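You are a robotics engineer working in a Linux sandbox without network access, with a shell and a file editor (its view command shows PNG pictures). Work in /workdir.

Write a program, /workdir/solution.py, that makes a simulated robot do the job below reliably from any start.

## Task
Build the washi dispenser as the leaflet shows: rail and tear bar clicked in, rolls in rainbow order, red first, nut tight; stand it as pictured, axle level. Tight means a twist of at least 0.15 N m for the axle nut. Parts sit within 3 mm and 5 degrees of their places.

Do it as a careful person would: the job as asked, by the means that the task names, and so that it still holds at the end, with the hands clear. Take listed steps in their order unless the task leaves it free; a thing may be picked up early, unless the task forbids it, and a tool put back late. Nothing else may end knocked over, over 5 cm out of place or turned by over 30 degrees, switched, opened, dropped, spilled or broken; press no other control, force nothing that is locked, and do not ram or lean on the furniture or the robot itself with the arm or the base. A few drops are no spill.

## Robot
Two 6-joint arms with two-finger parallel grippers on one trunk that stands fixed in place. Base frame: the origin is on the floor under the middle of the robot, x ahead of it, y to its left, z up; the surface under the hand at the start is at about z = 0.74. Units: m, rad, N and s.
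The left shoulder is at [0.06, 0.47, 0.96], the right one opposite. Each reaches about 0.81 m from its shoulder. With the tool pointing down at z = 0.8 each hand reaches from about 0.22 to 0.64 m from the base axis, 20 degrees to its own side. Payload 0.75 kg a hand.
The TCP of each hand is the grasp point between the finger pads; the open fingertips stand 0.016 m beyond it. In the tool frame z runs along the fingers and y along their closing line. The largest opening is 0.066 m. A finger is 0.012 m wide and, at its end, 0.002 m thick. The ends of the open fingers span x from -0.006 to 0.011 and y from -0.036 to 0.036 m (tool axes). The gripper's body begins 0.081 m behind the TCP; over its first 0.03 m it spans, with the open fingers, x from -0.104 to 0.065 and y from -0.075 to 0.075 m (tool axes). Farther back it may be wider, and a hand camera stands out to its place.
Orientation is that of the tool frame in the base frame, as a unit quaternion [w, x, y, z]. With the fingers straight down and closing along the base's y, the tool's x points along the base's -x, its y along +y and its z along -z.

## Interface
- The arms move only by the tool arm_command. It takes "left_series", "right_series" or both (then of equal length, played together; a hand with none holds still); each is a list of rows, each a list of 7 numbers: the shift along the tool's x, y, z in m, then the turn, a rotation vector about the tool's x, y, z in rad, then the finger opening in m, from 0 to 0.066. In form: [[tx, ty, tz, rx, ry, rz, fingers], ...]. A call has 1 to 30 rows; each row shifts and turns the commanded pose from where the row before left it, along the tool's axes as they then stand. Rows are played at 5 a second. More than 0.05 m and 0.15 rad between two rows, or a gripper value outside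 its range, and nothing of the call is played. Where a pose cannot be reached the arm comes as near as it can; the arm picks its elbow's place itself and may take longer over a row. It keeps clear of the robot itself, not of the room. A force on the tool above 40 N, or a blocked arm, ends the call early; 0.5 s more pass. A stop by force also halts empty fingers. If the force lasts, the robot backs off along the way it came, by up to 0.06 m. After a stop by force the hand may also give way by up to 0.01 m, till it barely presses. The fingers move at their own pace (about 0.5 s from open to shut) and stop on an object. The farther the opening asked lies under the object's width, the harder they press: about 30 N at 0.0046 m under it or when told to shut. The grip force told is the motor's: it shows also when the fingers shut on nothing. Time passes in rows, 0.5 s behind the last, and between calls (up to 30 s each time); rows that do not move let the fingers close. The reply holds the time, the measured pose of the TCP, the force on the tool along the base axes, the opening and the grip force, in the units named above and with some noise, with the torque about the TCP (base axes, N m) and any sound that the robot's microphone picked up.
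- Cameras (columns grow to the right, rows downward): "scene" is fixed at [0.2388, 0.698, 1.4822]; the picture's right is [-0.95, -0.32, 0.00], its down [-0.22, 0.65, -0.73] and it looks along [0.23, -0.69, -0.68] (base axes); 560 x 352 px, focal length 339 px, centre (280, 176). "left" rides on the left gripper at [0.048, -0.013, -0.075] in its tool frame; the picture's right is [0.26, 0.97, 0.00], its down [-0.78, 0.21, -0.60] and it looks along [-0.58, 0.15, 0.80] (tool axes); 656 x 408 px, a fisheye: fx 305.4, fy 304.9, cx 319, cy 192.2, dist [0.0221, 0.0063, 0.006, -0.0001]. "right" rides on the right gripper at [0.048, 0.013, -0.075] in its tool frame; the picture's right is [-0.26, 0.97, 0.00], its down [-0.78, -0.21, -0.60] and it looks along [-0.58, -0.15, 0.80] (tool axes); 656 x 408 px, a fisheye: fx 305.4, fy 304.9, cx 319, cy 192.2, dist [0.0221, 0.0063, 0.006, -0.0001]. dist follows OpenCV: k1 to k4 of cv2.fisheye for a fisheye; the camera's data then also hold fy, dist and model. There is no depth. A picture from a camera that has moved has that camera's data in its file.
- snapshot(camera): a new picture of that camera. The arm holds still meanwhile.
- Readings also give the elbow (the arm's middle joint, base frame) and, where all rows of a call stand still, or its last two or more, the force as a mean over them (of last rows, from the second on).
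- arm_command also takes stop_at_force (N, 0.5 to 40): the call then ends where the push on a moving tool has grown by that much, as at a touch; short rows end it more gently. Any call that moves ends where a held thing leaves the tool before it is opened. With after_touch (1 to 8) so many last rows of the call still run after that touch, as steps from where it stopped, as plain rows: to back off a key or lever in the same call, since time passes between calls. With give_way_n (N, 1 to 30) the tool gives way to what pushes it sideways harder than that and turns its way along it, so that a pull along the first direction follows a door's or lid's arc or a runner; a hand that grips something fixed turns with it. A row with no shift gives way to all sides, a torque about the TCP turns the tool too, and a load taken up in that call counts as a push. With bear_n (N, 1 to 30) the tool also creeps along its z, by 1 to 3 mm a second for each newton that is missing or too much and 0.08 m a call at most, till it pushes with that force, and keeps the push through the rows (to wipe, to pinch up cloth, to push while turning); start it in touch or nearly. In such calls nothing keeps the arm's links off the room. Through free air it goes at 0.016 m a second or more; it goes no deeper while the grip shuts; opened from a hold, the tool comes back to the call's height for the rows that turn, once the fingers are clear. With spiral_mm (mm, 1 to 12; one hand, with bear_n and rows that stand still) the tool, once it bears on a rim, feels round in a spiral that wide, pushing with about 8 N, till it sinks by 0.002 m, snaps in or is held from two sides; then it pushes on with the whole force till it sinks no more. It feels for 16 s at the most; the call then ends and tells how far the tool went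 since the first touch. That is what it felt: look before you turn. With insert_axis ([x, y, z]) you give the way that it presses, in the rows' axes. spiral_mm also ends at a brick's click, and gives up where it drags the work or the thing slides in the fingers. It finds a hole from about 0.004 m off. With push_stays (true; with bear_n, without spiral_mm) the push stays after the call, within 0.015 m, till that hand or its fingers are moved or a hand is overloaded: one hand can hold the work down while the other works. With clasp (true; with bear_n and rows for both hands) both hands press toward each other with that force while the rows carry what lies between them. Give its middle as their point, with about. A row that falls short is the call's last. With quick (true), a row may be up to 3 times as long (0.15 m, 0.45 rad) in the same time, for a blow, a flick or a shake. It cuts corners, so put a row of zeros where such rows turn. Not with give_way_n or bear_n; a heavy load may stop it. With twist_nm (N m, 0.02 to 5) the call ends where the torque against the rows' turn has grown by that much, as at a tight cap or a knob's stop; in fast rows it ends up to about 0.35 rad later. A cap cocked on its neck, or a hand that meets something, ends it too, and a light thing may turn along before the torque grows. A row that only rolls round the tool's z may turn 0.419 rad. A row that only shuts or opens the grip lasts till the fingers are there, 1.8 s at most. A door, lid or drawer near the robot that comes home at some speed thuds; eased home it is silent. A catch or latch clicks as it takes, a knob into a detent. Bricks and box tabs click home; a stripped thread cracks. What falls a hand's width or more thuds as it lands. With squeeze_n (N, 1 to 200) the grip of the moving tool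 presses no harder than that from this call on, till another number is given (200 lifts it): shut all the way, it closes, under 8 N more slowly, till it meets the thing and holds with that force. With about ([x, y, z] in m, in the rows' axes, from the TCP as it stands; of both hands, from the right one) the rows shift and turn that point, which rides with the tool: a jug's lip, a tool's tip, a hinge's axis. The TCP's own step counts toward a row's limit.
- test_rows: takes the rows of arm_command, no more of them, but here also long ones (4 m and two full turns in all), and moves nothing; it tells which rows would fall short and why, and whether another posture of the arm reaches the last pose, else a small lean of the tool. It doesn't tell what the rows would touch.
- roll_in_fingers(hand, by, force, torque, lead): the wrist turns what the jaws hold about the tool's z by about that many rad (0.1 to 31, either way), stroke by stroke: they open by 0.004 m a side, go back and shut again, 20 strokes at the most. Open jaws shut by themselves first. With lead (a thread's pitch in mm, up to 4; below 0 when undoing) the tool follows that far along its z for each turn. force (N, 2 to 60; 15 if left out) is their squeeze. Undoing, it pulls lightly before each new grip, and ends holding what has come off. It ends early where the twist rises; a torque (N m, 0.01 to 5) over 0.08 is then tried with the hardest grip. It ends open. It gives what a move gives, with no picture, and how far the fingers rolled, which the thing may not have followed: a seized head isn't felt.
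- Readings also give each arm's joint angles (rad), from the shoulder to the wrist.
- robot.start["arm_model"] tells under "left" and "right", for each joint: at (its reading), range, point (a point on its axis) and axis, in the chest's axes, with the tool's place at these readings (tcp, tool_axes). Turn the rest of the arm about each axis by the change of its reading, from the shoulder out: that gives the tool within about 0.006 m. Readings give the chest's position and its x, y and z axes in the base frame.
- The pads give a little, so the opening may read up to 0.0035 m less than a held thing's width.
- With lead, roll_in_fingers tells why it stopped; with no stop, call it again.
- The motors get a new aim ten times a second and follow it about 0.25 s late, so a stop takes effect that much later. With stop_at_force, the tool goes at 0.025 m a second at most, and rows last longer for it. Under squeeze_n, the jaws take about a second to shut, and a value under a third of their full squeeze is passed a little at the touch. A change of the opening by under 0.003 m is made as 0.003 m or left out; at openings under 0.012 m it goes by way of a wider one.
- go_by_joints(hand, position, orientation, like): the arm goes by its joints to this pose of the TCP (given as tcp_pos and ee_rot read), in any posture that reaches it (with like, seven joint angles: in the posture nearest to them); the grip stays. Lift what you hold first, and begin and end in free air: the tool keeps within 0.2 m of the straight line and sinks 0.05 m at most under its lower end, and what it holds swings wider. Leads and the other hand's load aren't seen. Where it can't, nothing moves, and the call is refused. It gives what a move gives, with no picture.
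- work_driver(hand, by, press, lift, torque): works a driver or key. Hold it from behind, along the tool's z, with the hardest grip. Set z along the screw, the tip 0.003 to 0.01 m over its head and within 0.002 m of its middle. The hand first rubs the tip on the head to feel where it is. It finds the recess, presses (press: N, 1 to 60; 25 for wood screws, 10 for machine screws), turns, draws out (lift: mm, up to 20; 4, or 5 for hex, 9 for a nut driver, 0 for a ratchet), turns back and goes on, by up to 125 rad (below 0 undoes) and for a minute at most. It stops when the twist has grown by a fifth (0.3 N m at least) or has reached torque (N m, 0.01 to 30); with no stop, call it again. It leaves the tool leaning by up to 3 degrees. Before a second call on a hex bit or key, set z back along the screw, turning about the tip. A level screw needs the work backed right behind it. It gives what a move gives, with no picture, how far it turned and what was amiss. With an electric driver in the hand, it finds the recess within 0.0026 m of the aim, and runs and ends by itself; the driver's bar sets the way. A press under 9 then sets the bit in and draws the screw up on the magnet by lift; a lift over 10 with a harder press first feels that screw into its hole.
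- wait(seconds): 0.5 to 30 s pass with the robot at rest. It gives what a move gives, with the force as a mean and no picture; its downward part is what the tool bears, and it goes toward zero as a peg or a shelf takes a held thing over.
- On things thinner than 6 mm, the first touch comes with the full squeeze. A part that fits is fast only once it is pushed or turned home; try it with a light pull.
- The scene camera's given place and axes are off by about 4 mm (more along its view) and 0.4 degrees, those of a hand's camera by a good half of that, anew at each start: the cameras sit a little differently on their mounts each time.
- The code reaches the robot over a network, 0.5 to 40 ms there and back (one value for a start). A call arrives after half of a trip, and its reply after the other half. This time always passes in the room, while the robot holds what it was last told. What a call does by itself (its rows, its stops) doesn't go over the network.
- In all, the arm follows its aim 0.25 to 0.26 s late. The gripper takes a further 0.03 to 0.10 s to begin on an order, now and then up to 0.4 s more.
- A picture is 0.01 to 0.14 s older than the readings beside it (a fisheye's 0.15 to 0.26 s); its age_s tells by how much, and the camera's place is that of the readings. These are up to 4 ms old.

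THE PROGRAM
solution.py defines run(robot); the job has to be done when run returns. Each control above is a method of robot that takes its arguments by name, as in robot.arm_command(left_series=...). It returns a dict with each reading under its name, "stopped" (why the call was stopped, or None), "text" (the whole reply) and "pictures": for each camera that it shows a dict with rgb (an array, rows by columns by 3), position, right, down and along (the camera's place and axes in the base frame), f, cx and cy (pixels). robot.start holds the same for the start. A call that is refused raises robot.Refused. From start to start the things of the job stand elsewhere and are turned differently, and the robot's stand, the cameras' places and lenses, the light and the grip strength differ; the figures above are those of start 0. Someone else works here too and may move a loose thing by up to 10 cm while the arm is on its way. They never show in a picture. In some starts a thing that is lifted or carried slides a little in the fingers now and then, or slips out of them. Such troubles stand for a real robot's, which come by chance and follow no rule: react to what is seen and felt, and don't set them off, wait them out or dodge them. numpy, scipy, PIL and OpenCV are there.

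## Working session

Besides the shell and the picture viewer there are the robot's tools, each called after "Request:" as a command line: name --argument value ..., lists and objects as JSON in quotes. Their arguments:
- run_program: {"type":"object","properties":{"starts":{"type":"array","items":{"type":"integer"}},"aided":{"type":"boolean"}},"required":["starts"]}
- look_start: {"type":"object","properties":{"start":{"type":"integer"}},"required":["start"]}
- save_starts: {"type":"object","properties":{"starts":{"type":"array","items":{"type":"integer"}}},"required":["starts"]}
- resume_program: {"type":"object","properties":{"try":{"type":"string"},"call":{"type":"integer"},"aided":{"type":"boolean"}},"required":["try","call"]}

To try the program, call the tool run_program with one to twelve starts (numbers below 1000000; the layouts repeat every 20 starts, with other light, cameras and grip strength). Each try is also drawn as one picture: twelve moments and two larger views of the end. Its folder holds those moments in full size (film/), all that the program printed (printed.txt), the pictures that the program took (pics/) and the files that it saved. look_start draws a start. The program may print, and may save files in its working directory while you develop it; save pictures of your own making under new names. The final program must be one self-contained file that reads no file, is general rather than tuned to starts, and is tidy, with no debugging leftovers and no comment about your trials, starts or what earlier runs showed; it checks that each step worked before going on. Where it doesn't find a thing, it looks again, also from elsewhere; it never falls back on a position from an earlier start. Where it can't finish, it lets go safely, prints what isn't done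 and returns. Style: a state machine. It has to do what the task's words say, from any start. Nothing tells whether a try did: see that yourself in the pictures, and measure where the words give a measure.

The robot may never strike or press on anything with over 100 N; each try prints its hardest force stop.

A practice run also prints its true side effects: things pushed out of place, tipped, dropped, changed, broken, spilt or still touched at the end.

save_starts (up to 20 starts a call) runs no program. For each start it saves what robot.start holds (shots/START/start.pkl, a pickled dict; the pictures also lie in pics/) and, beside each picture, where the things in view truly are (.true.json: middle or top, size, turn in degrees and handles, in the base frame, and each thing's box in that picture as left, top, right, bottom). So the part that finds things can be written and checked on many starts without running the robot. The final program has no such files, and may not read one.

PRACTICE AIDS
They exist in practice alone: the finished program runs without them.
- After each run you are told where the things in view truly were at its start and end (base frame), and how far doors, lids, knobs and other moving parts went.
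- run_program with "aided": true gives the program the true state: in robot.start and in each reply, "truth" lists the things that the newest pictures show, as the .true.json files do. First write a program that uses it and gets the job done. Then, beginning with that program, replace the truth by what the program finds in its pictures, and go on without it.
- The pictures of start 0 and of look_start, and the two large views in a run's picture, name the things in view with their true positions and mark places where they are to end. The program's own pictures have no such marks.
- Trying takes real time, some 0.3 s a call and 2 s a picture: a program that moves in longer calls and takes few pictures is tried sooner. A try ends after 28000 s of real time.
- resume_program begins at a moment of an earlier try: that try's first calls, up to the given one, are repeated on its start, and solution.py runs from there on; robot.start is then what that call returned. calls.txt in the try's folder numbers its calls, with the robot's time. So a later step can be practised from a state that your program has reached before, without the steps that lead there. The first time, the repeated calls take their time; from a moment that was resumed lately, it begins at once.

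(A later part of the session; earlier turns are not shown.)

```bash
cd /workdir && cat src/00_head.py src/10_models.py
```

```text
"""Builds the washi tape dispenser with two soft arms and their hand cameras.

Models of the parts are fitted to the edges in each picture. One Kalman filter
turns these fits into the places of the parts, the offsets of the joints and
the seats of the cameras. A state machine goes through the leaflet's steps and
checks each of them before it goes on.
"""
from dataclasses import dataclass
from enum import Enum

import cv2
import numpy as np
from scipy.spatial import ConvexHull
from scipy.spatial.transform import Rotation

MM = 0.001
DEG = np.pi / 180
X, Y, Z = np.eye(3)
TABLE = 0.74
MAT = TABLE + 6 * MM
BENCH = ((0.15, 0.72), (-0.56, 0.56))
OPEN = 0.066
SIDES = ("left", "right")


# --------------------------------------------------------------------- poses

def pose(shift=(0, 0, 0), turn=(0, 0, 0)):
    """A 4 x 4 pose from a position and a rotation vector."""
    result = np.eye(4)
    result[:3, :3] = cv2.Rodrigues(np.array(turn, float))[0]
    result[:3, 3] = shift
    return result


def turned(turn, about=(0, 0, 0)):
    """A rotation about a point."""
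    return pose(about, turn) @ pose(-np.asarray(about, float))


def inverse(frame):
    result = np.eye(4)
    result[:3, :3] = frame[:3, :3].T
    result[:3, 3] = -frame[:3, :3].T @ frame[:3, 3]
    return result


def carry(frame, points):
    return np.asarray(points) @ frame[:3, :3].T + frame[:3, 3]


def turn_of(frame):
    return Rotation.from_matrix(frame[:3, :3]).as_rotvec()


def yaw_of(frame):
    return np.arctan2(frame[1, 0], frame[0, 0])


def upright(frame):
    """The base's axes at a frame's origin, as that frame sees them."""
    return pose(turn=-turn_of(frame))


def lean_of(frame):
    return np.arccos(np.clip(frame[2, 2], -1, 1))


def wrap(angle):
    return (angle + np.pi) % (2 * np.pi) - np.pi


def length(vectors):
    return np.linalg.norm(vectors, axis=-1)


def unit(vectors):
    return vectors / (length(vectors)[..., None] + 1e-12)


def heading(angle):
    return np.array([np.cos(angle), np.sin(angle), 0.0])


def adjoint(frame):
    """Takes a small motion (shift, turn) from a frame's axes to its parent's."""
    result = np.zeros((6, 6))
    result[:3, :3] = result[3:, 3:] = frame[:3, :3]
    result[:3, 3:] = np.cross(frame[:3, 3], frame[:3, :3].T).T
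    return result


def spread(shift, turn, about=np.eye(4)):
    """The covariance of a pose that is this unsure (mm, degrees) in the frame `about`."""
    sigma = np.r_[np.broadcast_to(shift, 3) * MM, np.broadcast_to(turn, 3) * DEG]
    return adjoint(about) @ np.diag(sigma ** 2) @ adjoint(about).T


# ---------------------------------------------------------------- kinematics

class Chain:
    """The six joints of an arm, which turn about z, y, y, z, y, z."""

    AXES = (Z, Y, Y, Z, Y, Z)
    UPPER_ARM, FOREARM, HAND = np.array([0.0595, 0, 0.3]), 0.3, 0.2
    LINKS = (0 * Z, UPPER_ARM, FOREARM * Z, 0 * Z, 0 * Z, HAND * Z)
    LOW = np.array([-3.05, -1.81, 0.48, -3.05, -1.83, -3.05])
    HIGH = np.array([3.05, 1.22, 3.10, 3.05, 2.19, 3.05])

    def __init__(self, shoulder):
        self.shoulder = np.array(shoulder)

    def forward(self, joints):
        """The tool's pose, and the motion that each joint gives it."""
        frame, screws = pose(self.shoulder), []
        for angle, axis, link in zip(joints, self.AXES, self.LINKS):
            along = frame[:3, :3] @ axis
            screws.append(np.r_[np.cross(frame[:3, 3], along), along])
            frame = frame @ pose(turn=angle * axis) @ pose(link)
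        return frame, np.array(screws).T

    def solve(self, tool, least_bend=0.0):
        """The joints for a pose, elbow up; the tool stays short of one that is too far."""
        wrist = tool[:3, 3] - self.HAND * tool[:3, 2] - self.shoulder
        upper = length(self.UPPER_ARM)
        crank = np.arctan2(self.UPPER_ARM[0], self.UPPER_ARM[2])
        cosine = (wrist @ wrist - upper ** 2 - self.FOREARM ** 2) / (2 * upper * self.FOREARM)
        bend = np.arccos(np.clip(cosine, -1, np.cos(least_bend)))
        swing = np.arctan2(wrist[1], wrist[0])
        lift = (np.arctan2(length(wrist[:2]), wrist[2]) - crank
                - np.arctan2(self.FOREARM * np.sin(bend), upper + self.FOREARM * np.cos(bend)))
        rest = inverse(pose(turn=swing * Z) @ pose(turn=(lift + bend + crank) * Y)) @ tool
        return np.array([swing, lift, bend + crank, np.arctan2(rest[1, 2], rest[0, 2]),
                         lean_of(rest), np.arctan2(rest[2, 1], -rest[2, 0])])

    def margin(self, joints):
        """How far the joints are from their ends and from a straight wrist."""
        return min(np.min(joints - self.LOW), np.min(self.HIGH - joints), joints[4] - 0.2)


# -------------------------------------------------------------------- models

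# How the colour changes from just outside an edge to just inside it.
WHITE = (0.0, 0.0, 1.0)
HOLE = (-0.33, -0.33, -0.33)
TRAY_INSIDE = (-1.0, 0.0, 0.3)
BLACK = (-0.5, -0.5, 0.0)
WARM = (0.0, 0.0, 0.0)              # wood or brass, before anything less warm

TAPES = {"red": (0.9, -0.55, -0.35), "orange": (0.8, -0.1, -0.7), "yellow": (0.5, 0.4, -0.9),
         "green": (-0.7, 1.0, -0.3), "blue": (-0.8, 0.0, 0.8), "purple": (0.2, -1.0, 0.8)}
RAINBOW = tuple(TAPES)
HUES = np.array([5, 26, 50, 105, 212, 290]) * DEG

# The dispenser's frame: z along the axle, from the outer face of its plate.
PLATE = np.array([(-62, -31), (30, -31), (30, 11), (14, 25), (-30, 25), (-62, 17)]) * MM
PLATE_THICK = 9 * MM
RAIL_AT = np.array([-37.95, -19.45, 0]) * MM
BAR_AT = np.array([-51.95, 3, 0]) * MM
SOCKET_FLOOR, AXLE_TOP, STUD_TOP = 2 * MM, 101 * MM, 121 * MM
ROD_LENGTH, ROLL_WIDTH, NUT_HEIGHT = 108 * MM, 15 * MM, 11 * MM
TRAYS = ("tape tray", "parts tray")
TRAY_SIZE = np.array([260, 280]) * MM
STANDS = {"foot rail": np.array([-50, 70, 6]) * MM, "tear bar": np.array([50, 70, 6]) * MM}

# The middle between the finger tips, in the tool's frame.
TIPS = np.array([4.2, -0.7, 16]) * MM


def circle(radius, centre=(0, 0, 0), corners=48):
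    angles = np.arange(corners) * 2 * np.pi / corners
    return radius * MM * np.c_[np.cos(angles), np.sin(angles)] + np.asarray(centre)[:2]


def box(width, depth, centre=(0, 0, 0)):
    signs = np.array([(-1, -1), (1, -1), (1, 1), (-1, 1)])
    return signs * [width * MM / 2, depth * MM / 2] + np.asarray(centre)[:2]


def edge_rows(points, along, outward, colour):
    """Edge samples, a row each: point, direction, way out of the thing, colour step."""
    return np.hstack([np.broadcast_to(part, np.shape(points)) for part in (points, along, outward, colour)])


class Mark:
    """A convex outline drawn on a face that looks along z."""

    planes = None

    def __init__(self, outline, height, colour, step=2.5):
        self.top, self.colour, self.step = height, colour, step * MM
        self.corners = np.c_[outline, np.zeros(len(outline))]
        sides = np.roll(self.corners, -1, axis=0) - self.corners
        self.along = unit(sides)
        self.outward = np.cross(self.along, Z)
        if len(outline) > 8:
            count = int(np.clip(length(sides).sum() / self.step, 12, len(outline)))
            samples = [(i * len(outline) // count, 0.5) for i in range(count)]
        else:
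            samples = []
            for i, size in enumerate(length(sides)):
                inset = min(3 * MM / size, 0.35)
                shares = np.linspace(inset, 1 - inset, max(2, int(size / self.step)))
                samples += [(i, share) for share in shares]
        self.side, share = map(np.array, zip(*samples))
        self.points = self.corners[self.side] + share[:, None] * sides[self.side]

    def ring(self, height):
        return edge_rows(self.points + height * Z, self.along[self.side], self.outward[self.side], self.colour)

    def edges(self, eye):
        rows = self.ring(self.top)
        return rows[unit(eye - rows[:, :3])[:, 2] > 0.2]


class Slab(Mark):
    """A prism that hides what is behind it and shows the outline of its top."""

    def __init__(self, outline, bottom, top, colour, step=2.5):
        super().__init__(outline, top, colour, step)
        self.bottom = bottom
        walls = np.c_[self.outward, -np.sum(self.outward * self.corners, axis=1) - 1.5 * MM]
        self.planes = np.vstack([walls[::max(1, len(walls) // 12)], [0, 0, 1, -top], [0, 0, -1, bottom]])


class Post(Slab):
    """A prism that shows its silhouette; `ends` are the heights at which that closes."""

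    def __init__(self, outline, bottom, top, colour, ends=(None, None), step=1.5):
        super().__init__(outline, bottom, top, colour, step)
        self.ends = ends

    def edges(self, eye):
        rows = [np.zeros((0, 12))]
        if self.colour is None:
            return rows[0]
        facing = np.sum((eye - self.corners) * self.outward, axis=1) > 0
        heights = np.arange(self.bottom + 3 * MM, self.top - 2 * MM, 3 * MM)
        for i in np.flatnonzero(facing != np.roll(facing, 1)):
            rows.append(edge_rows(self.corners[i] + heights[:, None] * Z, Z,
                                  self.outward[i] + self.outward[i - 1], self.colour))
        for height, end_seen in zip(self.ends, (eye[2] < self.bottom, eye[2] > self.top)):
            if height is not None:
                rows.append(self.ring(height)[facing[self.side] != end_seen])
        return np.vstack(rows)


class Lid(Mark):
    """The outline of a top, but only where no side face lies behind it in the picture."""

    def edges(self, eye):
        rows = super().edges(eye)
        return rows[np.sum(unit(eye - rows[:, :3]) * rows[:, 6:9], axis=1) < 0.03]


class Hull:
    """A convex lump that only hides things."""

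    def __init__(self, points, margin=1.5):
        self.planes = ConvexHull(points).equations - [0, 0, 0, margin * MM]

    def edges(self, eye):
        return np.zeros((0, 12))


class Finger(Hull):
    """A finger on the tool's +y or -y side, with the edges that its own camera sees."""

    def __init__(self, sign, opening):
        self.sign = sign
        tip = [(-0.72, 0, 16), (9.2, 0, 16), (9.18, 1.92, 16), (-0.72, 1.92, 16)]
        root = [(-21.37, 5.83, -40), (20.5, 5.83, -40), (20.31, 26.38, -40), (-21, 26, -40)]
        self.corners = self.place(tip + root, sign, opening)
        super().__init__(self.corners)

    @staticmethod
    def place(points, sign, opening):
        return (np.array(points) * MM + opening / 2 * Y) * [1, sign, 1] + TIPS[1] * Y

    def edges(self, eye):
        lines = [(0, 4, np.linspace(0.08, 0.92, 14), -X - self.sign * Y), (0, 1, np.linspace(0.25, 0.75, 5), Z)]
        if eye[1] * self.sign > 0:
            lines.append((2, 6, np.linspace(0.05, 0.7, 14), X + self.sign * Y))
        rows = []
        for first, last, shares, outward in lines:
            line = self.corners[last] - self.corners[first]
            rows.append(edge_rows(self.corners[first] + shares[:, None] * line, unit(line), outward, BLACK))
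        return np.vstack(rows)


def gripper_model(opening):
    knuckle = [(x, y, z) for y in (6, 30) for x, z in ((-22, -38), (21, -38), (31, -50), (-32, -80), (29, -80))]
    return ([Finger(sign, opening) for sign in (-1, 1)]
            + [Hull(Finger.place(knuckle, sign, opening)) for sign in (-1, 1)])


def plate_model(play):
    return [Slab(PLATE, 0, PLATE_THICK, WHITE, step=3),
            Mark(circle(6 + play, RAIL_AT), PLATE_THICK, HOLE, step=2),
            Mark(box(4 + 2 * play, 16 + 2 * play, BAR_AT), PLATE_THICK, HOLE, step=2)]


def roll_model(colour):
    return [Post(circle(22), 0, ROLL_WIDTH, None), Lid(circle(22), ROLL_WIDTH, colour),
            Mark(circle(16.5), ROLL_WIDTH, 0.1 - np.array(colour))]


def tray_model():
    width, depth = TRAY_SIZE / MM
    walls = [outline for sign in (-1, 1) for outline in (box(5, depth, sign * (width - 5) / 2 * MM * X),
                                                         box(width, 5, sign * (depth - 5) / 2 * MM * Y))]
    return ([Mark(box(width - 10, depth - 10), 11 * MM, TRAY_INSIDE, step=7)]
            + [Post(outline, 0, 11 * MM, None) for outline in walls])


MODELS = {
    "tape tray": tray_model(),
    "parts tray": tray_model() + [Post(box(36, 36, STANDS["foot rail"]), 6 * MM, 31 * MM, None),
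                                  Post(box(30, 36, STANDS["tear bar"]), 6 * MM, 31 * MM, None)],
    "axle": plate_model(0.25) + [Post(circle(14), PLATE_THICK, AXLE_TOP, WARM, (PLATE_THICK, 99.5 * MM), 3),
                                 Post(circle(3), AXLE_TOP, STUD_TOP, None)],
    "foot rail": [Post(circle(6), 0, ROD_LENGTH, WARM, (0.5 * MM, ROD_LENGTH - 0.5 * MM))],
    "tear bar": [Post(box(4, 16), 0, ROD_LENGTH, WARM, (0, ROD_LENGTH))],
    "end plate": plate_model(0.5) + [Mark(circle(3.5), PLATE_THICK, HOLE, step=1.5)],
    "nut": [Post(circle(11.7), 0, NUT_HEIGHT, WARM, (0, NUT_HEIGHT), 2), Mark(circle(3), NUT_HEIGHT, HOLE, step=1)],
    **{name: roll_model(colour) for name, colour in TAPES.items()},
}


@dataclass(frozen=True)
class Part:
    """How a part is handled; lengths in mm, angles in degrees."""

    side: str               # the hand that takes it
    grip: tuple             # where the finger tips go, in the part's frame
    width: float            # what the fingers read when they hold it
    opening: float
    seat: tuple = (0, 0, 0)  # where it is let go, in the dispenser's frame
    mouth: float = 0        # the height at which it starts to go on or in
    facing: float = 0       # the way the hand faces then
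    period: float = 0       # the turn after which it looks the same; 0 for a round one
    squeeze: float = 200


PARTS = {
    "axle": Part("right", (0, 0, 85), 27.4, 50, period=360),
    "foot rail": Part("right", (0, 0, 74), 10.8, 24, (*RAIL_AT[:2] / MM, 3), 9, 90),
    "tear bar": Part("right", (0, 0, 84), 3.2, 16, (*BAR_AT[:2] / MM, 3), 9, 90, 180),
    **{name: Part("left", (0, 0, 3.5), 43, 56, (0, 0, 9 + 15 * i), 101, 15, squeeze=12)
       for i, name in enumerate(RAINBOW)},
    "end plate": Part("right", (-18, -3, -8), 55, 66, (0, 0, 101), 121, 180, 360),
    "nut": Part("right", (0, 0, 2), 22.7, 34, (0, 0, 117), 121, 140),
}
```

```bash
cd /workdir && cat src/20_vision.py
```

```text
# -------------------------------------------------------------------- vision

class Picture:
    """A picture of a hand's fisheye camera."""

    def __init__(self, side, data):
        self.side = side
        self.image = cv2.GaussianBlur(np.asarray(data["rgb"], np.float32), (0, 0), 0.7)
        self.focal = np.array([data["f"], data["fy"]])
        self.centre = np.array([data["cx"], data["cy"]])
        self.lens = np.r_[np.asarray(data["dist"])[::-1], 1.0]
        self.size = np.array(self.image.shape[1::-1])

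    def project(self, points):
        """The pixels of points that are given in the camera's frame."""
        radius = length(points[..., :2]) + 1e-12
        angle = np.arctan2(radius, points[..., 2])
        scale = angle * np.polyval(self.lens, angle ** 2) / radius
        return points[..., :2] * scale[..., None] * self.focal + self.centre

    def shows(self, pixels):
        return (np.all((pixels > 4) & (pixels < self.size - 5), axis=-1)
                & (length((pixels - self.centre) / self.focal) < 1.02))

    def colours(self, pixels):
        return cv2.remap(self.image, pixels.astype(np.float32), None, cv2.INTER_LINEAR,
                         borderMode=cv2.BORDER_REPLICATE)

    def steps(self, pixels, normals, colours, reach):
        """The three best colour steps across each edge sample: offset, height and brighter side."""
        offsets = np.arange(-reach - 3, reach + 3.1, 0.5)
        line = pixels[:, None] + offsets[:, None] * normals[:, None]
        sideways = (normals[:, ::-1] * [1, -1])[:, None]
        profile = sum(self.colours(line + k * sideways) for k in (-1, 0, 1)) / 3
        change = profile[:, 3:-7] - profile[:, 7:-3]
        height = np.einsum("ijk,ik->ij", change, colours)
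        warmer = warmth(profile[:, :-10]) - warmth(profile[:, 10:])
        warm = ~colours.any(axis=1)
        height[warm] = 0.7 * length(change[warm])
        before, here, after = height[:, :-2], height[:, 1:-1], height[:, 2:]
        peaks = here * ((here >= before) & (here > after) & (here > 4))
        peaks[warm] *= np.clip(warmer[warm, 1:-1] / 0.1 - 0.3, 0, 1)
        best = np.arange(len(pixels))[:, None], np.argsort(-peaks, axis=1)[:, :3]
        bend = np.minimum(before[best] - 2 * here[best] + after[best], -1e-6)
        place = offsets[6:-6][best[1]] + np.clip(0.25 * (before[best] - after[best]) / bend, -0.5, 0.5)
        return place, peaks[best], np.tanh(change[:, 1:-1].mean(axis=2)[best] / 20)


def warmth(colours):
    return np.log((colours[..., 0] + 15) / (colours[..., 2] + 15))


def hidden(points, planes):
    """Which points have a convex solid between them and the origin."""
    at_point = points @ planes[:, :3].T + planes[:, 3]
    at_eye = planes[:, 3]
    crossing = at_point / (at_point - at_eye + 1e-12)
    enter = np.max(np.where(at_point > 0, crossing, 0.004), axis=1)
    leave = np.min(np.where(at_eye > 0, crossing, 1.0), axis=1)
    return (enter < leave) & ~np.any((at_point > 0) & (at_eye > 0), axis=1)


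class Fit:
    """Fits a model to the edges of a picture, starting from an unsure pose in the camera's frame.

    Afterwards `change` and `covariance` tell the pose, `count` how many edge samples were in
    view and `support` what share of them was found.
    """

    BLOOM = 0.25    # px by which bright things may look larger than they are

    def __init__(self, picture, model, start, covariance, solids, reach):
        self.picture, self.model, self.start, self.solids = picture, model, start, solids
        self.prior = covariance + 1e-12 * np.eye(6)
        self.change, self.covariance, self.support = np.zeros(6), self.prior, 0.0
        self.sample()
        if self.count < 10:
            return
        unsure = np.sqrt(np.max(np.sum(self.slopes @ self.prior * self.slopes, axis=1)))
        reach = int(np.clip(3 * unsure + 1, 3, reach))
        while reach > 3 and self.count >= 10:
            self.guess(reach)
            reach //= 3
        for width in (1.5, 1.0, 0.6):
            self.sample()
            if self.count >= 10:
                self.refine(width)
        if self.count < 10:
            self.support = 0.0

    @property
    def surprise(self):
        return np.sqrt(self.change @ np.linalg.solve(self.prior, self.change))

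    def sample(self):
        """Projects the edges in view and works out how the pose moves them."""
        frame = self.start @ pose(self.change[:3], self.change[3:])
        eye = inverse(frame)[:3, 3]
        parts = [part.edges(eye) for part in self.model]
        owner = np.repeat(np.arange(len(parts)), [len(rows) for rows in parts])
        rows = np.vstack(parts)
        points = carry(frame, rows[:, :3])
        seen = self.picture.shows(self.picture.project(points))
        for planes in self.solids:
            seen[seen] = ~hidden(points[seen], planes)
        for i, part in enumerate(self.model):
            if part.planes is not None:
                seen[seen] = ~hidden(points[seen], part.planes @ inverse(frame)) | (owner[seen] == i)
        rows, points = rows[seen], points[seen]
        self.count, self.colours = len(rows), rows[:, 9:]
        self.pixels = self.picture.project(points)
        lens = np.stack([self.picture.project(points + 1e-5 * axis) - self.pixels
                         for axis in frame[:3, :3].T], axis=2) / 1e-5
        normals = unit(np.einsum("ijk,ik->ij", lens, rows[:, 3:6]))[:, ::-1] * [1, -1]
        slopes = np.einsum("ij,ijk->ik", normals, lens)
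        sign = np.sign(np.sum(slopes * rows[:, 6:9], axis=1))[:, None]
        self.normals = normals * sign
        self.slopes = np.c_[slopes, np.cross(rows[:, :3], slopes)] * sign

    def guess(self, reach, trials=300):
        """Tries random sets of matches that agree with each other, and keeps the best pose."""
        place, height, _ = self.picture.steps(self.pixels, self.normals, self.colours, reach)
        place = place + (self.slopes @ self.change)[:, None]
        worth = height / (height + 15)
        if not worth.any():
            return
        chance, every = np.random.default_rng(0), np.arange(trials)
        change, covariance = np.zeros((trials, 6)), np.tile(self.prior, (trials, 1, 1))
        for _ in range(14):
            i = chance.choice(self.count, trials, p=worth[:, 0].astype(float) / worth[:, 0].sum(dtype=float))
            gain = np.einsum("tij,tj->ti", covariance, self.slopes[i])
            variance = np.sum(gain * self.slopes[i], axis=1) + 0.4
            miss = place[i] - np.sum(self.slopes[i] * change, axis=1)[:, None]
            odds = worth[i] * (miss ** 2 < 9 * variance[:, None]) * chance.uniform(0.3, 1, (trials, 3))
            weight = odds.any(axis=1) / variance
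            change += gain * (weight * miss[every, odds.argmax(axis=1)])[:, None]
            covariance -= np.einsum("ti,tj,t->tij", gain, gain, weight)
        change[0] = self.change
        miss = place - (change @ self.slopes.T)[:, :, None]
        score = np.max(worth / (1 + miss ** 2), axis=2).sum(axis=1)
        score -= 0.2 * np.sum(change * np.linalg.solve(self.prior, change.T).T, axis=1)
        self.change = change[score.argmax()]
        self.sample()

    def refine(self, width):
        """Robust least squares on the nearest colour steps."""
        place, height, brighter = self.picture.steps(self.pixels, self.normals, self.colours, 3)
        best = np.arange(self.count), np.argmax(np.sqrt(height) / (1 + (place / 2 / width) ** 2), axis=1)
        place, height = place[best] + self.slopes @ self.change, height[best]
        slopes = np.c_[self.slopes, brighter[best]]
        prior = np.zeros((7, 7))
        prior[:6, :6], prior[6, 6] = np.linalg.inv(self.prior), self.BLOOM ** -2
        trust = height ** 2 / (0.5 * height ** 2 + 40)
        state = np.r_[self.change, 0]
        for _ in range(4):
            weight = trust / (1 + ((place - slopes @ state) / width) ** 2 / 2) ** 2
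            covariance = np.linalg.inv(prior + slopes.T @ (slopes * weight[:, None]))
            state = covariance @ slopes.T @ (weight * place)
        self.found = (np.abs(place - slopes @ state) < 1.0) & (height > 4)
        self.change, self.covariance = state[:6], covariance[:6, :6]
        self.support = self.found.sum() / (self.count + 4)


class World:
    """A Kalman filter over the arms' errors and the poses of the things.

    The state of an arm: joint offsets, sag, the seat of its camera, and the play of its hand,
    which is new after each move. A thing stands in the room or rides on a hand or another thing.
    """

    OFFSET, SAG, SEAT, PLAY = (np.arange(6) + 6 * i for i in range(4))
    ARM_SIGMA = np.r_[np.array([1, 0.7, 0.8, 3, 3, 3]) * DEG, 0, 0.015, 0.015, 0.03, 0.03, 0,
                      [2.5 * MM] * 3, [0.25 * DEG] * 3, [0.5 * MM] * 3, [0.15 * DEG] * 3]

    def __init__(self, start):
        self.slots = {name: np.arange(24) + 24 * i for i, name in enumerate(SIDES)}
        self.slots.update({name: np.arange(6) + 48 + 6 * i for i, name in enumerate(MODELS)})
        self.state = np.zeros(48 + 6 * len(MODELS))
        self.covariance = np.diag(np.r_[self.ARM_SIGMA, self.ARM_SIGMA, np.zeros(6 * len(MODELS))] ** 2)
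        self.parents, self.anchors, self.models = {}, {}, dict(MODELS)
        self.chains, self.mounts, self.joints, self.openings = {}, {}, {}, {}
        for side in SIDES:
            self.chains[side] = Chain(np.add(start["chest position"], start["arm_model"][side]["point"][1]))
            camera, mount = start["pictures"][side], np.eye(4)
            mount[:3] = np.transpose([camera[key] for key in ("right", "down", "along", "position")])
            mount = inverse(self.tool_reading(start, side)) @ mount
            self.mounts[side] = pose(mount[:3, 3], turn_of(mount))
            self.joints[side] = np.zeros(6)
        self.read(start)

    @staticmethod
    def tool_reading(reply, side):
        quaternion = np.roll(reply[side + "_ee_rot"], -1)
        return pose(reply[side + "_tcp_pos"], Rotation.from_quat(quaternion).as_rotvec())

    def read(self, reply):
        """Takes in the motors' readings."""
        self.pictures = {}
        for side in SIDES:
            joints = self.chains[side].solve(self.tool_reading(reply, side))
            kept = np.exp(-0.3 - length(joints - self.joints[side]) / 0.5)
            play = self.slots[side][self.PLAY]
            self.state[play] *= kept
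            self.covariance[play] *= kept
            self.covariance[:, play] *= kept
            self.covariance[play, play] += (1 - kept ** 2) * self.ARM_SIGMA[self.PLAY] ** 2
            self.joints[side], self.openings[side] = joints, reply[side + "_gripper_width"]
            self.models[side] = gripper_model(self.openings[side])

    def hand(self, side, joints):
        """The true pose of a tool at these readings, its joints' motions, and the levers of its weight."""
        own, chain = self.state[self.slots[side]], self.chains[side]
        tool, screws = chain.forward(joints)
        levers = -(screws[:3].T + np.cross(screws[3:].T, carry(tool, -0.11 * Z)))[:, 2]
        tool, screws = chain.forward(joints + own[self.OFFSET] + own[self.SAG] * levers)
        return tool @ pose(*own[self.PLAY].reshape(2, 3)), screws, levers

    def joints_for(self, side, tool):
        """The readings at which a tool truly has this pose."""
        chain = self.chains[side]
        joints = wanted = chain.solve(tool, least_bend=0.24)
        for _ in range(3):
            joints = wrap(joints + wanted - chain.solve(self.hand(side, joints)[0]))
        return joints

    def trace(self, name):
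        """The pose of a hand or a thing, and how it moves with the filter's state."""
        slopes = np.zeros((6, len(self.state)))
        if name is None:
            return np.eye(4), slopes
        slots = self.slots[name]
        if name in SIDES:
            frame, screws, levers = self.hand(name, self.joints[name])
            slopes[:, slots[self.OFFSET]], slopes[:, slots[self.SAG]] = screws, screws * levers
            slopes[:, slots[self.PLAY]] = adjoint(frame)
            return frame, slopes
        return self.trace_on(self.parents[name], self.anchors[name], slots)

    def trace_on(self, parent, anchor, slots):
        frame, slopes = self.trace(parent)
        frame = frame @ anchor @ pose(*self.state[slots].reshape(2, 3))
        slopes[:, slots] = adjoint(frame)
        return frame, slopes

    def camera(self, side):
        return self.trace_on(side, self.mounts[side], self.slots[side][self.SEAT])

    def where(self, name, within=None):
        return inverse(self.trace(within)[0]) @ self.trace(name)[0]

    def doubt(self, name, within=None):
        """The standard deviations of a thing's pose, along and about its own axes."""
        frame, slopes = self.trace(name)
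        slopes = adjoint(inverse(frame)) @ (slopes - self.trace(within)[1])
        return np.sqrt(np.diag(slopes @ self.covariance @ slopes.T))

    def put(self, name, frame, covariance, parent=None):
        """Starts a thing anew at a pose in its parent's frame."""
        slots = self.slots[name]
        self.parents[name], self.anchors[name] = parent, frame
        self.state[slots] = self.covariance[slots] = self.covariance[:, slots] = 0
        self.loosen(name, covariance)

    def loosen(self, name, covariance):
        self.covariance[np.ix_(self.slots[name], self.slots[name])] += covariance

    def forget(self, name):
        self.anchors.pop(name, None)

    def knows(self, name):
        return name in self.anchors

    def solids(self, frame, but):
        """The solid parts of all hands and things but some, as planes in a frame."""
        result = []
        for name in (*SIDES, *self.anchors):
            if name not in but:
                back = inverse(self.where(name)) @ frame
                result += [part.planes @ back for part in self.models[name] if part.planes is not None]
        return result

    def fit(self, picture, name, reach):
        """Fits a thing to a picture without believing the result yet."""
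        (camera, camera_slopes), (frame, slopes) = self.camera(picture.side), self.trace(name)
        slopes = adjoint(inverse(frame)) @ (slopes - camera_slopes)
        fit = Fit(picture, self.models[name], inverse(camera) @ frame, slopes @ self.covariance @ slopes.T,
                  self.solids(camera, but=[name]), reach)
        return fit, slopes

    def see_fingers(self, picture):
        fit, slopes = self.fit(picture, picture.side, 30)
        if fit.support > 0.5:
            self.learn(slopes, fit)

    def see(self, picture, name, guesses, support=0.45, reach=16):
        """Learns from a picture where a thing is. None if it is out of view, False if it does not show.

        Each guess is a pose in the parent's frame and a further doubt. The first is the likeliest.
        """
        before = chosen = self.anchors[name], self.covariance
        best, in_view = None, False
        for rank, (anchor, doubt) in enumerate(guesses):
            self.anchors[name], self.covariance = anchor, before[1].copy()
            self.loosen(name, doubt)
            fit, slopes = self.fit(picture, name, reach)
            in_view |= rank == 0 and fit.count >= 30
            worth = fit.support - 0.06 * (rank > 0)
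            if worth > support and fit.count >= 16 and fit.surprise < 6:
                support, best, chosen = worth, (slopes, fit), (anchor, self.covariance)
        self.anchors[name], self.covariance = chosen
        if best:
            self.learn(*best)
            return True
        return False if in_view else None

    def learn(self, slopes, fit):
        """Passes on to the whole state what a fit has told about one pose."""
        gain = np.linalg.solve(fit.prior, slopes @ self.covariance).T
        self.state += gain @ fit.change
        self.covariance -= gain @ (fit.prior - fit.covariance) @ gain.T
        self.covariance = (self.covariance + self.covariance.T) / 2
        for thing in self.anchors:
            self.anchors[thing] = self.anchors[thing] @ pose(*self.state[self.slots[thing]].reshape(2, 3))
            self.state[self.slots[thing]] = 0

    def gap(self, tray, points):
        """How far points are outside a tray, seen from above."""
        return np.max(np.abs(carry(inverse(self.where(tray)), points)[..., :2]) - TRAY_SIZE / 2, axis=-1)

    def floor(self, point):
        return MAT if any(self.knows(tray) and self.gap(tray, point) < 0 for tray in TRAYS) else TABLE
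```

```bash
cd /workdir && cat src/25_search.py src/30_arm.py
```

```text
def matches(picture, camera, model, rest, yaws, floor, cell, most=5):
    """The poses on the bench at which a model's outline, seen from above, best matches a picture."""
    rows = np.vstack([part.edges(carry(inverse(rest), 10 * Z)) for part in model])
    points, outward = carry(rest, rows[:, :3]), unit(rows[:, 6:9] @ rest[:2, :3].T)
    height = np.median(points[:, 2])
    level = np.abs(points[:, 2] - height) < 4 * MM
    colours, colour_of = np.unique(rows[level, 9:], axis=0, return_inverse=True)

    grid = np.stack(np.meshgrid(*(np.arange(*ends, cell) for ends in BENCH), floor + height, indexing="ij"), axis=3)
    pixels = picture.project(carry(inverse(camera), grid[:, :, 0]))
    above, shown = cv2.GaussianBlur(picture.colours(pixels), (0, 0), 0.8), picture.shows(pixels)
    border = int(length(points[:, :2]).max() / cell) + 2
    falls = []
    for colour in colours:
        fall = -np.array(np.gradient(above @ colour if colour.any() else 100 * warmth(above)), np.float32)
        fall *= shown / (np.hypot(*fall) + 3)
        falls.append(np.pad(fall, ((0, 0), (border, border), (border, border))))

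    best, best_yaw = np.zeros(shown.shape, np.float32), np.zeros(shown.shape)
    for yaw in yaws:
        turn, score = pose(turn=yaw * Z)[:2, :2], np.zeros_like(best)
        cells = np.rint(points[level, :2] @ turn.T / cell).astype(int) + border
        for (i, j), (a, b), k in zip(cells, outward[level] @ turn.T, colour_of.ravel()):
            fall = falls[k][:, i:i + best.shape[0], j:j + best.shape[1]]
            score += cv2.addWeighted(fall[0], a, fall[1], b, 0)
        best_yaw[score > best] = yaw
        best = np.maximum(best, score)
    peaks = np.argwhere((best > 0) & (best == cv2.dilate(best, np.ones((9, 9)))))
    peaks = sorted(map(tuple, peaks), key=lambda peak: -best[peak])[:most]
    return [pose(grid[peak][0] - height * Z, best_yaw[peak] * Z) @ rest for peak in peaks]


def tape_colour(picture, roll):
    """The colour of the roll that has this pose in the camera's frame, if the picture shows one."""
    pixels = picture.project(carry(roll, np.c_[circle(19.2), np.full(48, ROLL_WIDTH)]))
    red, green, blue = picture.colours(pixels[None])[0].T
    chroma = (2 * red - green - blue + 1j * np.sqrt(3) * (green - blue)) * picture.shows(pixels)
    if abs(chroma.mean()) < 12:
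        return None
    return RAINBOW[np.argmin(np.abs(wrap(HUES - np.angle(chroma.mean()))))]


# -------------------------------------------------------------------- motion

class Setback(Exception):
    """A step did not go as planned."""


def grip_pose(tips, yaw, tilt=0.0):
    """The tool with its finger tips at a point; they point down, and by `tilt` toward `yaw`."""
    return pose(tips, yaw * Z) @ pose(turn=(np.pi - tilt) * Y) @ pose(-TIPS)


def raised(frame, height):
    return pose(height * MM * Z) @ frame


class Arm:
    """Moves one hand to true poses.

    `plan` holds the readings that the joints should have. The aim that is sent leads it by the
    joints' friction and by a bias that is learnt from where the hand comes to rest.
    """

    STIFFNESS = np.array([43, 265, 227, 10, 37, 10])
    RUN_UP = np.array([4, 9, 6, 0, -12, 4]) * 1e-3
    MOST_LEARNT = np.array([20, 20, 25, 80, 40, 40]) * 1e-3

    def __init__(self, robot, world, side):
        self.robot, self.world, self.side, self.chain = robot, world, side, world.chains[side]
        self.plan = self.aim = self.joints
        self.bias, self.way = np.zeros(6), np.zeros(6)
        self.grip, self.reply = OPEN, robot.start

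    @property
    def joints(self):
        return self.world.joints[self.side]

    @property
    def tool(self):
        return self.world.where(self.side)

    @property
    def tips(self):
        return carry(self.tool, TIPS)

    @property
    def planned(self):
        return self.world.hand(self.side, self.plan)[0]

    @property
    def opening(self):
        return self.world.openings[self.side]

    def bearing(self, point):
        return np.arctan2(*(point - self.chain.shoulder)[1::-1])

    def reaches(self, *tools):
        return all(self.chain.margin(self.world.joints_for(self.side, tool)) > 0.06 for tool in tools)

    def leaning(self, tips, yaw, least=0):
        """The most upright tool that reaches a point, and some way above it."""
        for tilt in range(least, 45, 3):
            tool = grip_pose(tips, yaw, tilt * DEG)
            if self.reaches(tool, raised(tool, 25)):
                return tool
        raise Setback(f"the {self.side} hand does not reach")

    def viewing(self, point, turn=0, tilt=0, distance=0.32, rise=0.2):
        """The tool whose camera looks at a point, which shows by `rise` above the picture's middle."""
        tool = grip_pose(point, self.bearing(point) + turn * DEG, tilt * DEG)
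        camera = tool @ self.world.mounts[self.side]
        tool = pose(point - carry(camera, distance * unit(Z - rise * Y))) @ tool
        wrist = carry(tool, -Chain.HAND * Z)
        cramped = max(0, 0.15 - (wrist - self.chain.shoulder) @ heading(self.bearing(point)))
        return pose(cramped * heading(self.bearing(point)) + max(0, 0.92 - tool[2, 3]) * Z) @ tool

    def picture(self):
        if self.side not in self.world.pictures:
            data = self.robot.snapshot(camera=self.side)["pictures"][self.side]
            self.world.pictures[self.side] = Picture(self.side, data)
        return self.world.pictures[self.side]

    def take(self, reply):
        self.reply = reply
        self.world.read(reply)

    def send(self, aims, **options):
        """Plays joint aims, a row for each."""
        rows = []
        for aim in aims:
            step = inverse(self.chain.forward(self.aim)[0]) @ self.chain.forward(aim)[0]
            count = int(max(length(step[:3, 3]) / 0.045, length(turn_of(step)) / 0.14)) + 1
            if np.all(aim[:5] == self.aim[:5]):
                count = int(abs(aim[5] - self.aim[5]) / 0.3) + 1
            frames = [self.chain.forward(joints)[0] for joints in np.linspace(self.aim, aim, count + 1)]
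            for before, after in zip(frames, frames[1:]):
                step = inverse(before) @ after
                rows.append([*map(float, step[:3, 3]), *map(float, turn_of(step)), float(self.grip)])
            self.aim = aim
        for first in range(0, len(rows), 30):
            self.take(self.robot.arm_command(**{self.side + "_series": rows[first:first + 30]}, **options))
            if self.reply["stopped"] or "out of reach" in self.reply["text"]:
                self.plan = self.aim = self.joints
                raise Setback(f"the {self.side} hand was stopped: {self.reply['stopped'] or 'out of reach'}")

    def lead(self, joints):
        """The aim that takes the joints from the plan on to these readings."""
        self.way, self.plan = np.clip(self.way + (joints - self.plan) / 1e-3, -1, 1), joints
        lever = length((self.chain.forward(joints)[0][:3, 3] - self.chain.shoulder)[:2])
        return joints + self.bias + self.way * [4, 26 * lever, 8, 1.5, 1.5, 5] * 1e-3

    def follow(self, path, learn=0.0, **options):
        self.send([self.lead(joints) for joints in (*path, path[-1])], **options)
        self.bias = self.bias + learn * (self.plan - self.joints)

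    def line(self, start, goal, step):
        """The readings along a straight line between two poses, every so many mm."""
        turn, shift = turn_of(goal @ inverse(start)), goal[:3, 3] - start[:3, 3]
        count = int(max(length(shift), 0.3 * length(turn)) / MM / step) + 1
        path = np.array([self.world.joints_for(self.side, pose(share * shift) @ turned(share * turn, start[:3, 3]) @ start)
                         for share in np.linspace(0, 1, count + 1)])
        if np.max(np.abs(np.diff(path[:, 5]))) > 3:
            path[:, 5] = np.linspace(path[0, 5], path[-1, 5], count + 1)
        path[:, 5] = np.clip(path[:, 5], Chain.LOW[5], Chain.HIGH[5])
        return path[1:]

    def move(self, *goals, step=25, learn=0.0, **options):
        """Goes through poses on straight lines."""
        path = [joints for ends in zip((self.planned, *goals), goals) for joints in self.line(*ends, step)]
        self.follow(path, learn, **options)

    def travel(self, goal, height):
        """Goes to a pose, crossing over with the finger tips at least this high."""
        if np.max(np.abs(self.world.joints_for(self.side, goal) - self.plan)) < 0.02:
            return
        over = [pose(max(0, height - carry(tool, TIPS)[2]) * Z) @ tool for tool in (self.planned, goal)]
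        self.move(*over, goal, step=30, learn=0.5)

    def hop(self, goal, learn=0.0):
        """Backs off a little and comes down on a pose, so that each joint always arrives the same way."""
        joints = self.world.joints_for(self.side, goal)
        self.follow([joints - share * self.RUN_UP for share in (1, 1, 0.6, 0.3, 0)], learn)

    def miss(self, goal, point=TIPS):
        return (carry(self.tool, point) - carry(goal, point)) / MM

    def settle(self, goal, point=TIPS, within=1.0):
        """Hops in free air until a point of the tool is within so many mm of its goal."""
        bias = self.bias
        for tried in range(8):
            self.hop(goal, learn=0.5 if tried else 0.8)
            if length(self.miss(goal, point) * [1, 1, 0.7]) < within * (1 + 0.1 * tried):
                return
            if np.any(np.abs(self.bias - bias) > self.MOST_LEARNT):
                break
        self.bias = bias
        raise Setback(f"the {self.side} hand does not get to its place")

    def slopes(self):
        """How the finger tips move with each joint."""
        return (adjoint(pose(-self.tips)) @ self.chain.forward(self.joints)[1])[:3]

    def press(self, goal, forces, wiggle=0):
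        """Pushes straight down with one force after the other, keeping over a pose. Yields after each."""
        drift = np.zeros(6)
        for force in forces:
            drift[:3] -= 0.5 * np.linalg.solve(self.slopes()[:, :3], self.miss(goal) * [MM, MM, 0])
            self.plan = self.world.joints_for(self.side, raised(goal, self.miss(goal)[2]))
            aim = self.lead(self.plan) + drift - force * self.slopes()[2] / self.STIFFNESS
            turns = (0.5, 1, 0.5, 0, -0.5, -1, -0.5, 0) if wiggle else (0,)
            self.send([(self.aim + aim) / 2, aim, *(aim + [0, 0, 0, 0, 0, turn * wiggle * DEG] for turn in turns)])
            yield force

    def sink(self, goal, force, most, wiggle=0):
        """Comes down on a pose and pushes lightly until the hand rests. Tells how many mm it sank below."""
        self.hop(goal)
        sunk = -np.inf
        for _ in self.press(goal, [force] * 8, wiggle):
            before, sunk = sunk, -self.miss(goal)[2]
            if sunk > most or sunk < before + 0.5:
                break
        return sunk

    def ease(self):
        """Stops pushing."""
        self.send([self.lead(self.plan)] * 2)

    def fingers(self, opening, squeeze=200):
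        self.grip = opening
        self.send([self.aim] * 3, squeeze_n=squeeze)
```

```bash
cd /workdir && cat src/40_bench.py
```

```text
# -------------------------------------------------------------------- skills

def hand_points(opening):
    """Points on the fingers and under the gripper's body, in the tool's frame, and the room that each needs."""
    shares = np.array([(a, b, c) for a in np.linspace(0, 1, 5) for b in (0, 1) for c in (0, 0.08, 0.16, 0.3, 0.5, 0.75, 1)])
    across, out, up = shares.T[:, :, None]
    fingers = []
    for sign in (-1, 1):
        tip, root = Finger(sign, opening).corners.reshape(2, 4, 3)
        corners = [(1 - up) * low + up * high for low, high in zip(tip, root)]
        fingers.append(corners[0] + across * (corners[1] - corners[0]) + out * (corners[3] - corners[0]))
    body = [(x, y, -81) for x in range(-104, 66, 12) for y in range(-72, 73, 12)]
    camera = [(x, y, -58) for x in range(30, 70, 12) for y in range(-30, 31, 12)]
    points = np.vstack([*fingers, np.array(body + camera) * MM])
    return points, np.where(points[:, 2] < -50 * MM, 8 * MM, 0)


class Bench:
    """What the two hands can do with the parts: see, find, fetch, thread and set down."""

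    OVERHEAD = TABLE + 150 * MM
    FACING = -93 * DEG

    def __init__(self, robot):
        self.world = World(robot.start)
        self.left, self.right = self.arms = [Arm(robot, self.world, side) for side in SIDES]
        self.homes, self.last_seen = {}, {}

    def hands_for(self, name):
        """The hand that works on a part, and the one that looks on."""
        return self.arms if PARTS[name].side == "left" else self.arms[::-1]

    def load(self, arm):
        """The part that a hand has taken, if any."""
        return next((name for name in self.world.anchors if self.world.parents[name] == arm.side), None)

    def holds(self, arm, name):
        return self.load(arm) == name and -2.5 < arm.opening / MM - PARTS[name].width < 4

    def lose(self, name):
        self.last_seen[name] = self.world.where(name)[:3, 3]
        self.world.put(name, self.world.where(name), spread(5, 5))
        if name != "axle":
            self.world.forget(name)

    def site(self, yaw=FACING, ahead=0.0, outline=PLATE):
        """The place between the trays that suits both arms best."""
        x = max(self.world.where("parts tray")[0, 3] - 0.09, 0.33) + ahead
        corners = np.c_[outline, np.zeros(len(outline))]

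        def cost(frame):
            gap = min(self.world.gap(tray, carry(frame, corners)).min() for tray in TRAYS)
            left, right = (length((frame[:3, 3] - arm.chain.shoulder)[:2]) for arm in self.arms)
            return max(left, right + 0.05) + 3 * max(0, 0.02 - gap)

        return min((pose((x, y, TABLE), yaw * Z) for y in np.arange(-0.15, 0.15, 0.005)), key=cost)

    # moving

    def travel(self, arm, goal):
        """Takes a hand and its load to a pose, over all that stands on the bench."""
        name = self.load(arm)
        hang = max(0, arm.tips[2] - self.world.where(name)[2, 3]) if name else 0
        arm.travel(goal, self.OVERHEAD + hang)

    def stand_by(self, arm):
        """Takes a hand out of the other's way, to where its camera sees the dispenser."""
        self.open(arm)
        self.travel(arm, arm.viewing(carry(self.site(), (-0.02, 0, 0.06)), tilt=25, distance=0.38, rise=0))

    def open(self, arm):
        if not self.load(arm) and arm.grip < OPEN:
            self.travel(arm, raised(arm.planned, max(0, self.OVERHEAD - arm.tips[2]) / MM))
            arm.fingers(OPEN)

    # seeing

    def guesses(self, name):
        """How a thing may have moved since it was last seen."""
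        anchor, parent = self.world.anchors[name], self.world.parents[name]
        if parent in SIDES:
            grip, down = inverse(anchor) @ pose(TIPS), -self.world.where(parent)[2, :3]
            slid = spread([2, 0.5, 3], [2, 7, 2], grip)
            return [(anchor, spread(0.3, 0.7, grip))] + [(pose(way * MM * down) @ anchor, slid) for way in (0, 5, 10, 16)]
        if parent:
            return [(anchor, spread(0.1, 0.2)), (anchor, spread([0.4, 0.4, 2], [1, 3, 0.3]))]
        return [(anchor, spread([size, size, 0], [0, 0, size], upright(anchor))) for size in (0.1, 4)]

    def look(self, arm, name):
        """Whether a hand's camera shows a thing near where it was; None if it cannot tell."""
        return self.world.see(arm.picture(), name, self.guesses(name), reach=40 if name in TRAYS else 16)

    def watch(self, name):
        """Looks at a thing with both cameras. False if it should show and does not."""
        seen = [self.look(arm, name) for arm in self.arms]
        return True in seen or False not in seen

    def nudged(self, size=1.0):
        """Allows for the dispenser having been touched."""
        self.world.loosen("axle", spread([size, size, 0], [0, 0, size], upright(self.world.where("axle"))))

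    def spot(self, arm, name, rests=None):
        """Searches a hand's picture for a part, anywhere on the bench."""
        world, picture, camera = self.world, arm.picture(), self.world.camera(arm.side)[0]
        frames = [self.homes[name]] if name in self.homes else []
        for rest, period in rests or ([] if name in STANDS else [(np.eye(4), PARTS[name].period)]):
            yaws = np.arange(0, period or 1, 6) * DEG
            for frame in matches(picture, camera, world.models[name], rest, yaws, MAT, 2 * MM):
                ray = frame[:3, 3] - camera[:3, 3]
                frames.append(pose((world.floor(frame[:3, 3]) - MAT) * ray / ray[2]) @ frame)
        others = [world.where(other)[:3, 3] for other in world.anchors if other in PARTS and other != name]
        frames = [frame for frame in frames if all(length(frame[:3, 3] - other) > 20 * MM for other in others)
                  and (name not in RAINBOW or tape_colour(picture, inverse(camera) @ frame) == name)]
        if not frames:
            return False
        unsure = [6, 6, 8 if name == "end plate" else 0.3], [0.3, 0.3, 4]
        known = world.knows(name)
        if not known:
            world.put(name, frames[0], spread(0, 1.5 if name in STANDS else 0))
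        found = world.see(picture, name, [(frame, spread(*unsure, upright(frame))) for frame in frames], 0.65)
        if not (found or known):
            world.forget(name)
        return found

    def find(self, name, rests=None):
        """Looks for a part from one place after the other."""
        own, other = self.hands_for(name)
        trays = {arm: self.world.where(tray)[:3, 3] for arm, tray in zip(self.arms, TRAYS)}
        middle = [self.site(ahead=ahead)[:3, 3] for ahead in (0.12, 0)]
        views = [(own, trays[own]), *((arm, point) for arm in (own, other) for point in middle), (other, trays[other])]
        if name in self.last_seen:
            views.insert(0, (own, np.r_[self.last_seen[name][:2], TABLE]))
        for turn in (0, 45, -45):
            for arm, point in views:
                self.stand_by(other if arm is own else own)
                self.open(arm)
                self.travel(arm, arm.viewing(point, turn))
                if self.spot(arm, name, rests):
                    self.stand_by(other)
                    return
        raise Setback(f"the {name} is nowhere to be seen")

    # handling

    def choose_grasp(self, arm, name, destination):
        """The best tool pose for taking a part, in the part's frame; `destination` tells where it leads."""
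        part, frame = PARTS[name], self.world.where(name)
        solids = self.world.solids(np.eye(4), but=SIDES)
        points, room = hand_points(part.opening * MM)
        tips = carry(frame, np.array(part.grip) * MM)
        flat = name in ("tear bar", "end plate")
        yaws = yaw_of(frame) + np.arange(part.facing, part.facing + 360, 180 if flat else 15) * DEG
        best, chosen = -np.inf, None
        for tilt in range(0, 50, 4):
            lowest = self.world.floor(tips) + (2 + 5 * np.sin(tilt * DEG)) * MM
            for yaw in yaws:
                worth = -tilt - 4 * abs(wrap(yaw - arm.bearing(tips)))
                tool = grip_pose(np.r_[tips[:2], max(tips[2], lowest)], yaw, tilt * DEG)
                if worth <= best or not arm.reaches(tool, raised(tool, 35)):
                    continue
                hand = carry(tool, points)
                gap = min(np.min(np.max(hand @ planes[:, :3].T + planes[:, 3], axis=1) - room) for planes in solids)
                worth -= 25 * max(0, 3 - gap / MM)
                worth -= 0 if arm.reaches(destination(inverse(frame) @ tool)) else 60
                if worth > best:
                    best, chosen = worth, inverse(frame) @ tool
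        if chosen is None:
            raise Setback(f"the {name} is out of reach")
        return chosen

    def fetch(self, name, destination):
        """Takes a part and lifts it clear."""
        world, part, (arm, other) = self.world, PARTS[name], self.hands_for(name)
        self.stand_by(other)
        self.open(arm)
        if not world.knows(name):
            self.find(name)
        for _ in range(3):
            grasp = self.choose_grasp(arm, name, destination)
            self.travel(arm, raised(world.where(name) @ grasp, 55))
            if self.look(arm, name):
                break
            self.lose(name)
            self.find(name)
        else:
            raise Setback(f"the {name} does not show from near")
        arm.fingers(part.opening * MM)
        arm.settle(raised(world.where(name) @ grasp, 42 if part.grip[2] > 50 else 24), within=1.5)
        self.look(arm, name)
        arm.move(raised(world.where(name) @ grasp, 5), step=10)
        arm.settle(world.where(name) @ grasp, within=1.2)
        if self.look(arm, name) is False:
            raise Setback(f"the {name} is not between the fingers")
        if length(arm.miss(world.where(name) @ grasp)) > 1.6:
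            arm.settle(world.where(name) @ grasp)
        arm.fingers(0, part.squeeze)
        self.homes[name], held = world.where(name), world.where(name, arm.side)
        grip = carry(grasp, TIPS)
        world.put(name, pose((TIPS - carry(held, grip)) * Y) @ held, spread(1, 2, pose(grip)), arm.side)
        self.check_hold(arm, name)
        arm.move(raised(arm.planned, 50 if name in STANDS else 35), step=6)
        self.check_hold(arm, name)

    def check_hold(self, arm, name):
        if not self.holds(arm, name):
            raise Setback(f"the {name} is not in the fingers")

    def let_go(self, arm, name, frame, parent=None):
        """Opens the fingers on a part that is now at this pose, and lifts them off it."""
        arm.ease()
        arm.fingers(PARTS[name].opening * MM)
        self.world.put(name, frame, spread([0.5, 0.5, 1], 1) if parent else spread([2, 2, 0.2], [0.05, 0.05, 2]), parent)
        arm.move(raised(arm.planned, max(20, (self.OVERHEAD - arm.tips[2]) / MM)), step=10)

    def set_down(self, arm, name, frame):
        """Puts a held part on the bench, from just above this pose."""
        self.look(arm, name)
        goal = frame @ inverse(self.world.where(name, arm.side))
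        arm.move(raised(goal, 8), step=8)
        arm.sink(raised(goal, 1), 1.5, 6)
        self.let_go(arm, name, frame)

    def seat(self, name, held):
        """A part's pose in the dispenser, given how it sits in the hand."""
        part = PARTS[name]
        yaw = yaw_of(grip_pose(0 * Z, part.facing * DEG) @ held) / DEG
        if part.period:
            yaw = part.period * round(yaw / part.period)
        return pose(np.array(part.seat) * MM, yaw * DEG * Z)

    def over_seat(self, name, held, height):
        """The tool that holds a part over its seat, with its foot at this height (mm)."""
        return raised(self.world.where("axle") @ self.seat(name, held), height - PARTS[name].seat[2]) @ inverse(held)

    def thread(self, arm, name):
        """Starts a held part on the axle or in its socket, by light pecks that spread out."""
        world, part = self.world, PARTS[name]

        def goal(height):
            return self.over_seat(name, world.where(name, arm.side), height)

        def take_aim():
            self.check_hold(arm, name)
            if not self.watch("axle"):
                self.lose("axle")
                self.find("axle")
                raise Setback("the dispenser has moved")
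            if not self.watch(name):
                raise Setback(f"the {name} does not show in the hand")

        self.nudged(0.5)
        self.travel(arm, goal(145))
        take_aim()
        arm.move(goal(145), goal(part.mouth + 22))
        take_aim()
            arm.move(goal(part.mouth + 8), step=8)
            arm.settle(goal(part.mouth + 3.5), world.where(name, arm.side)[:3, 3], within=1.4)
            take_aim()
            aside = pose(0.6 * np.sqrt(max(0, tried - 1)) * MM * heading(2.4 * tried))
            if arm.sink(aside @ goal(part.mouth), 2.5, 5) > 2.5:
                self.check_hold(arm, name)
                return
            arm.move(raised(arm.planned, 6), step=3)
            self.nudged(0.5)
        raise Setback(f"the {name} does not go on")
```

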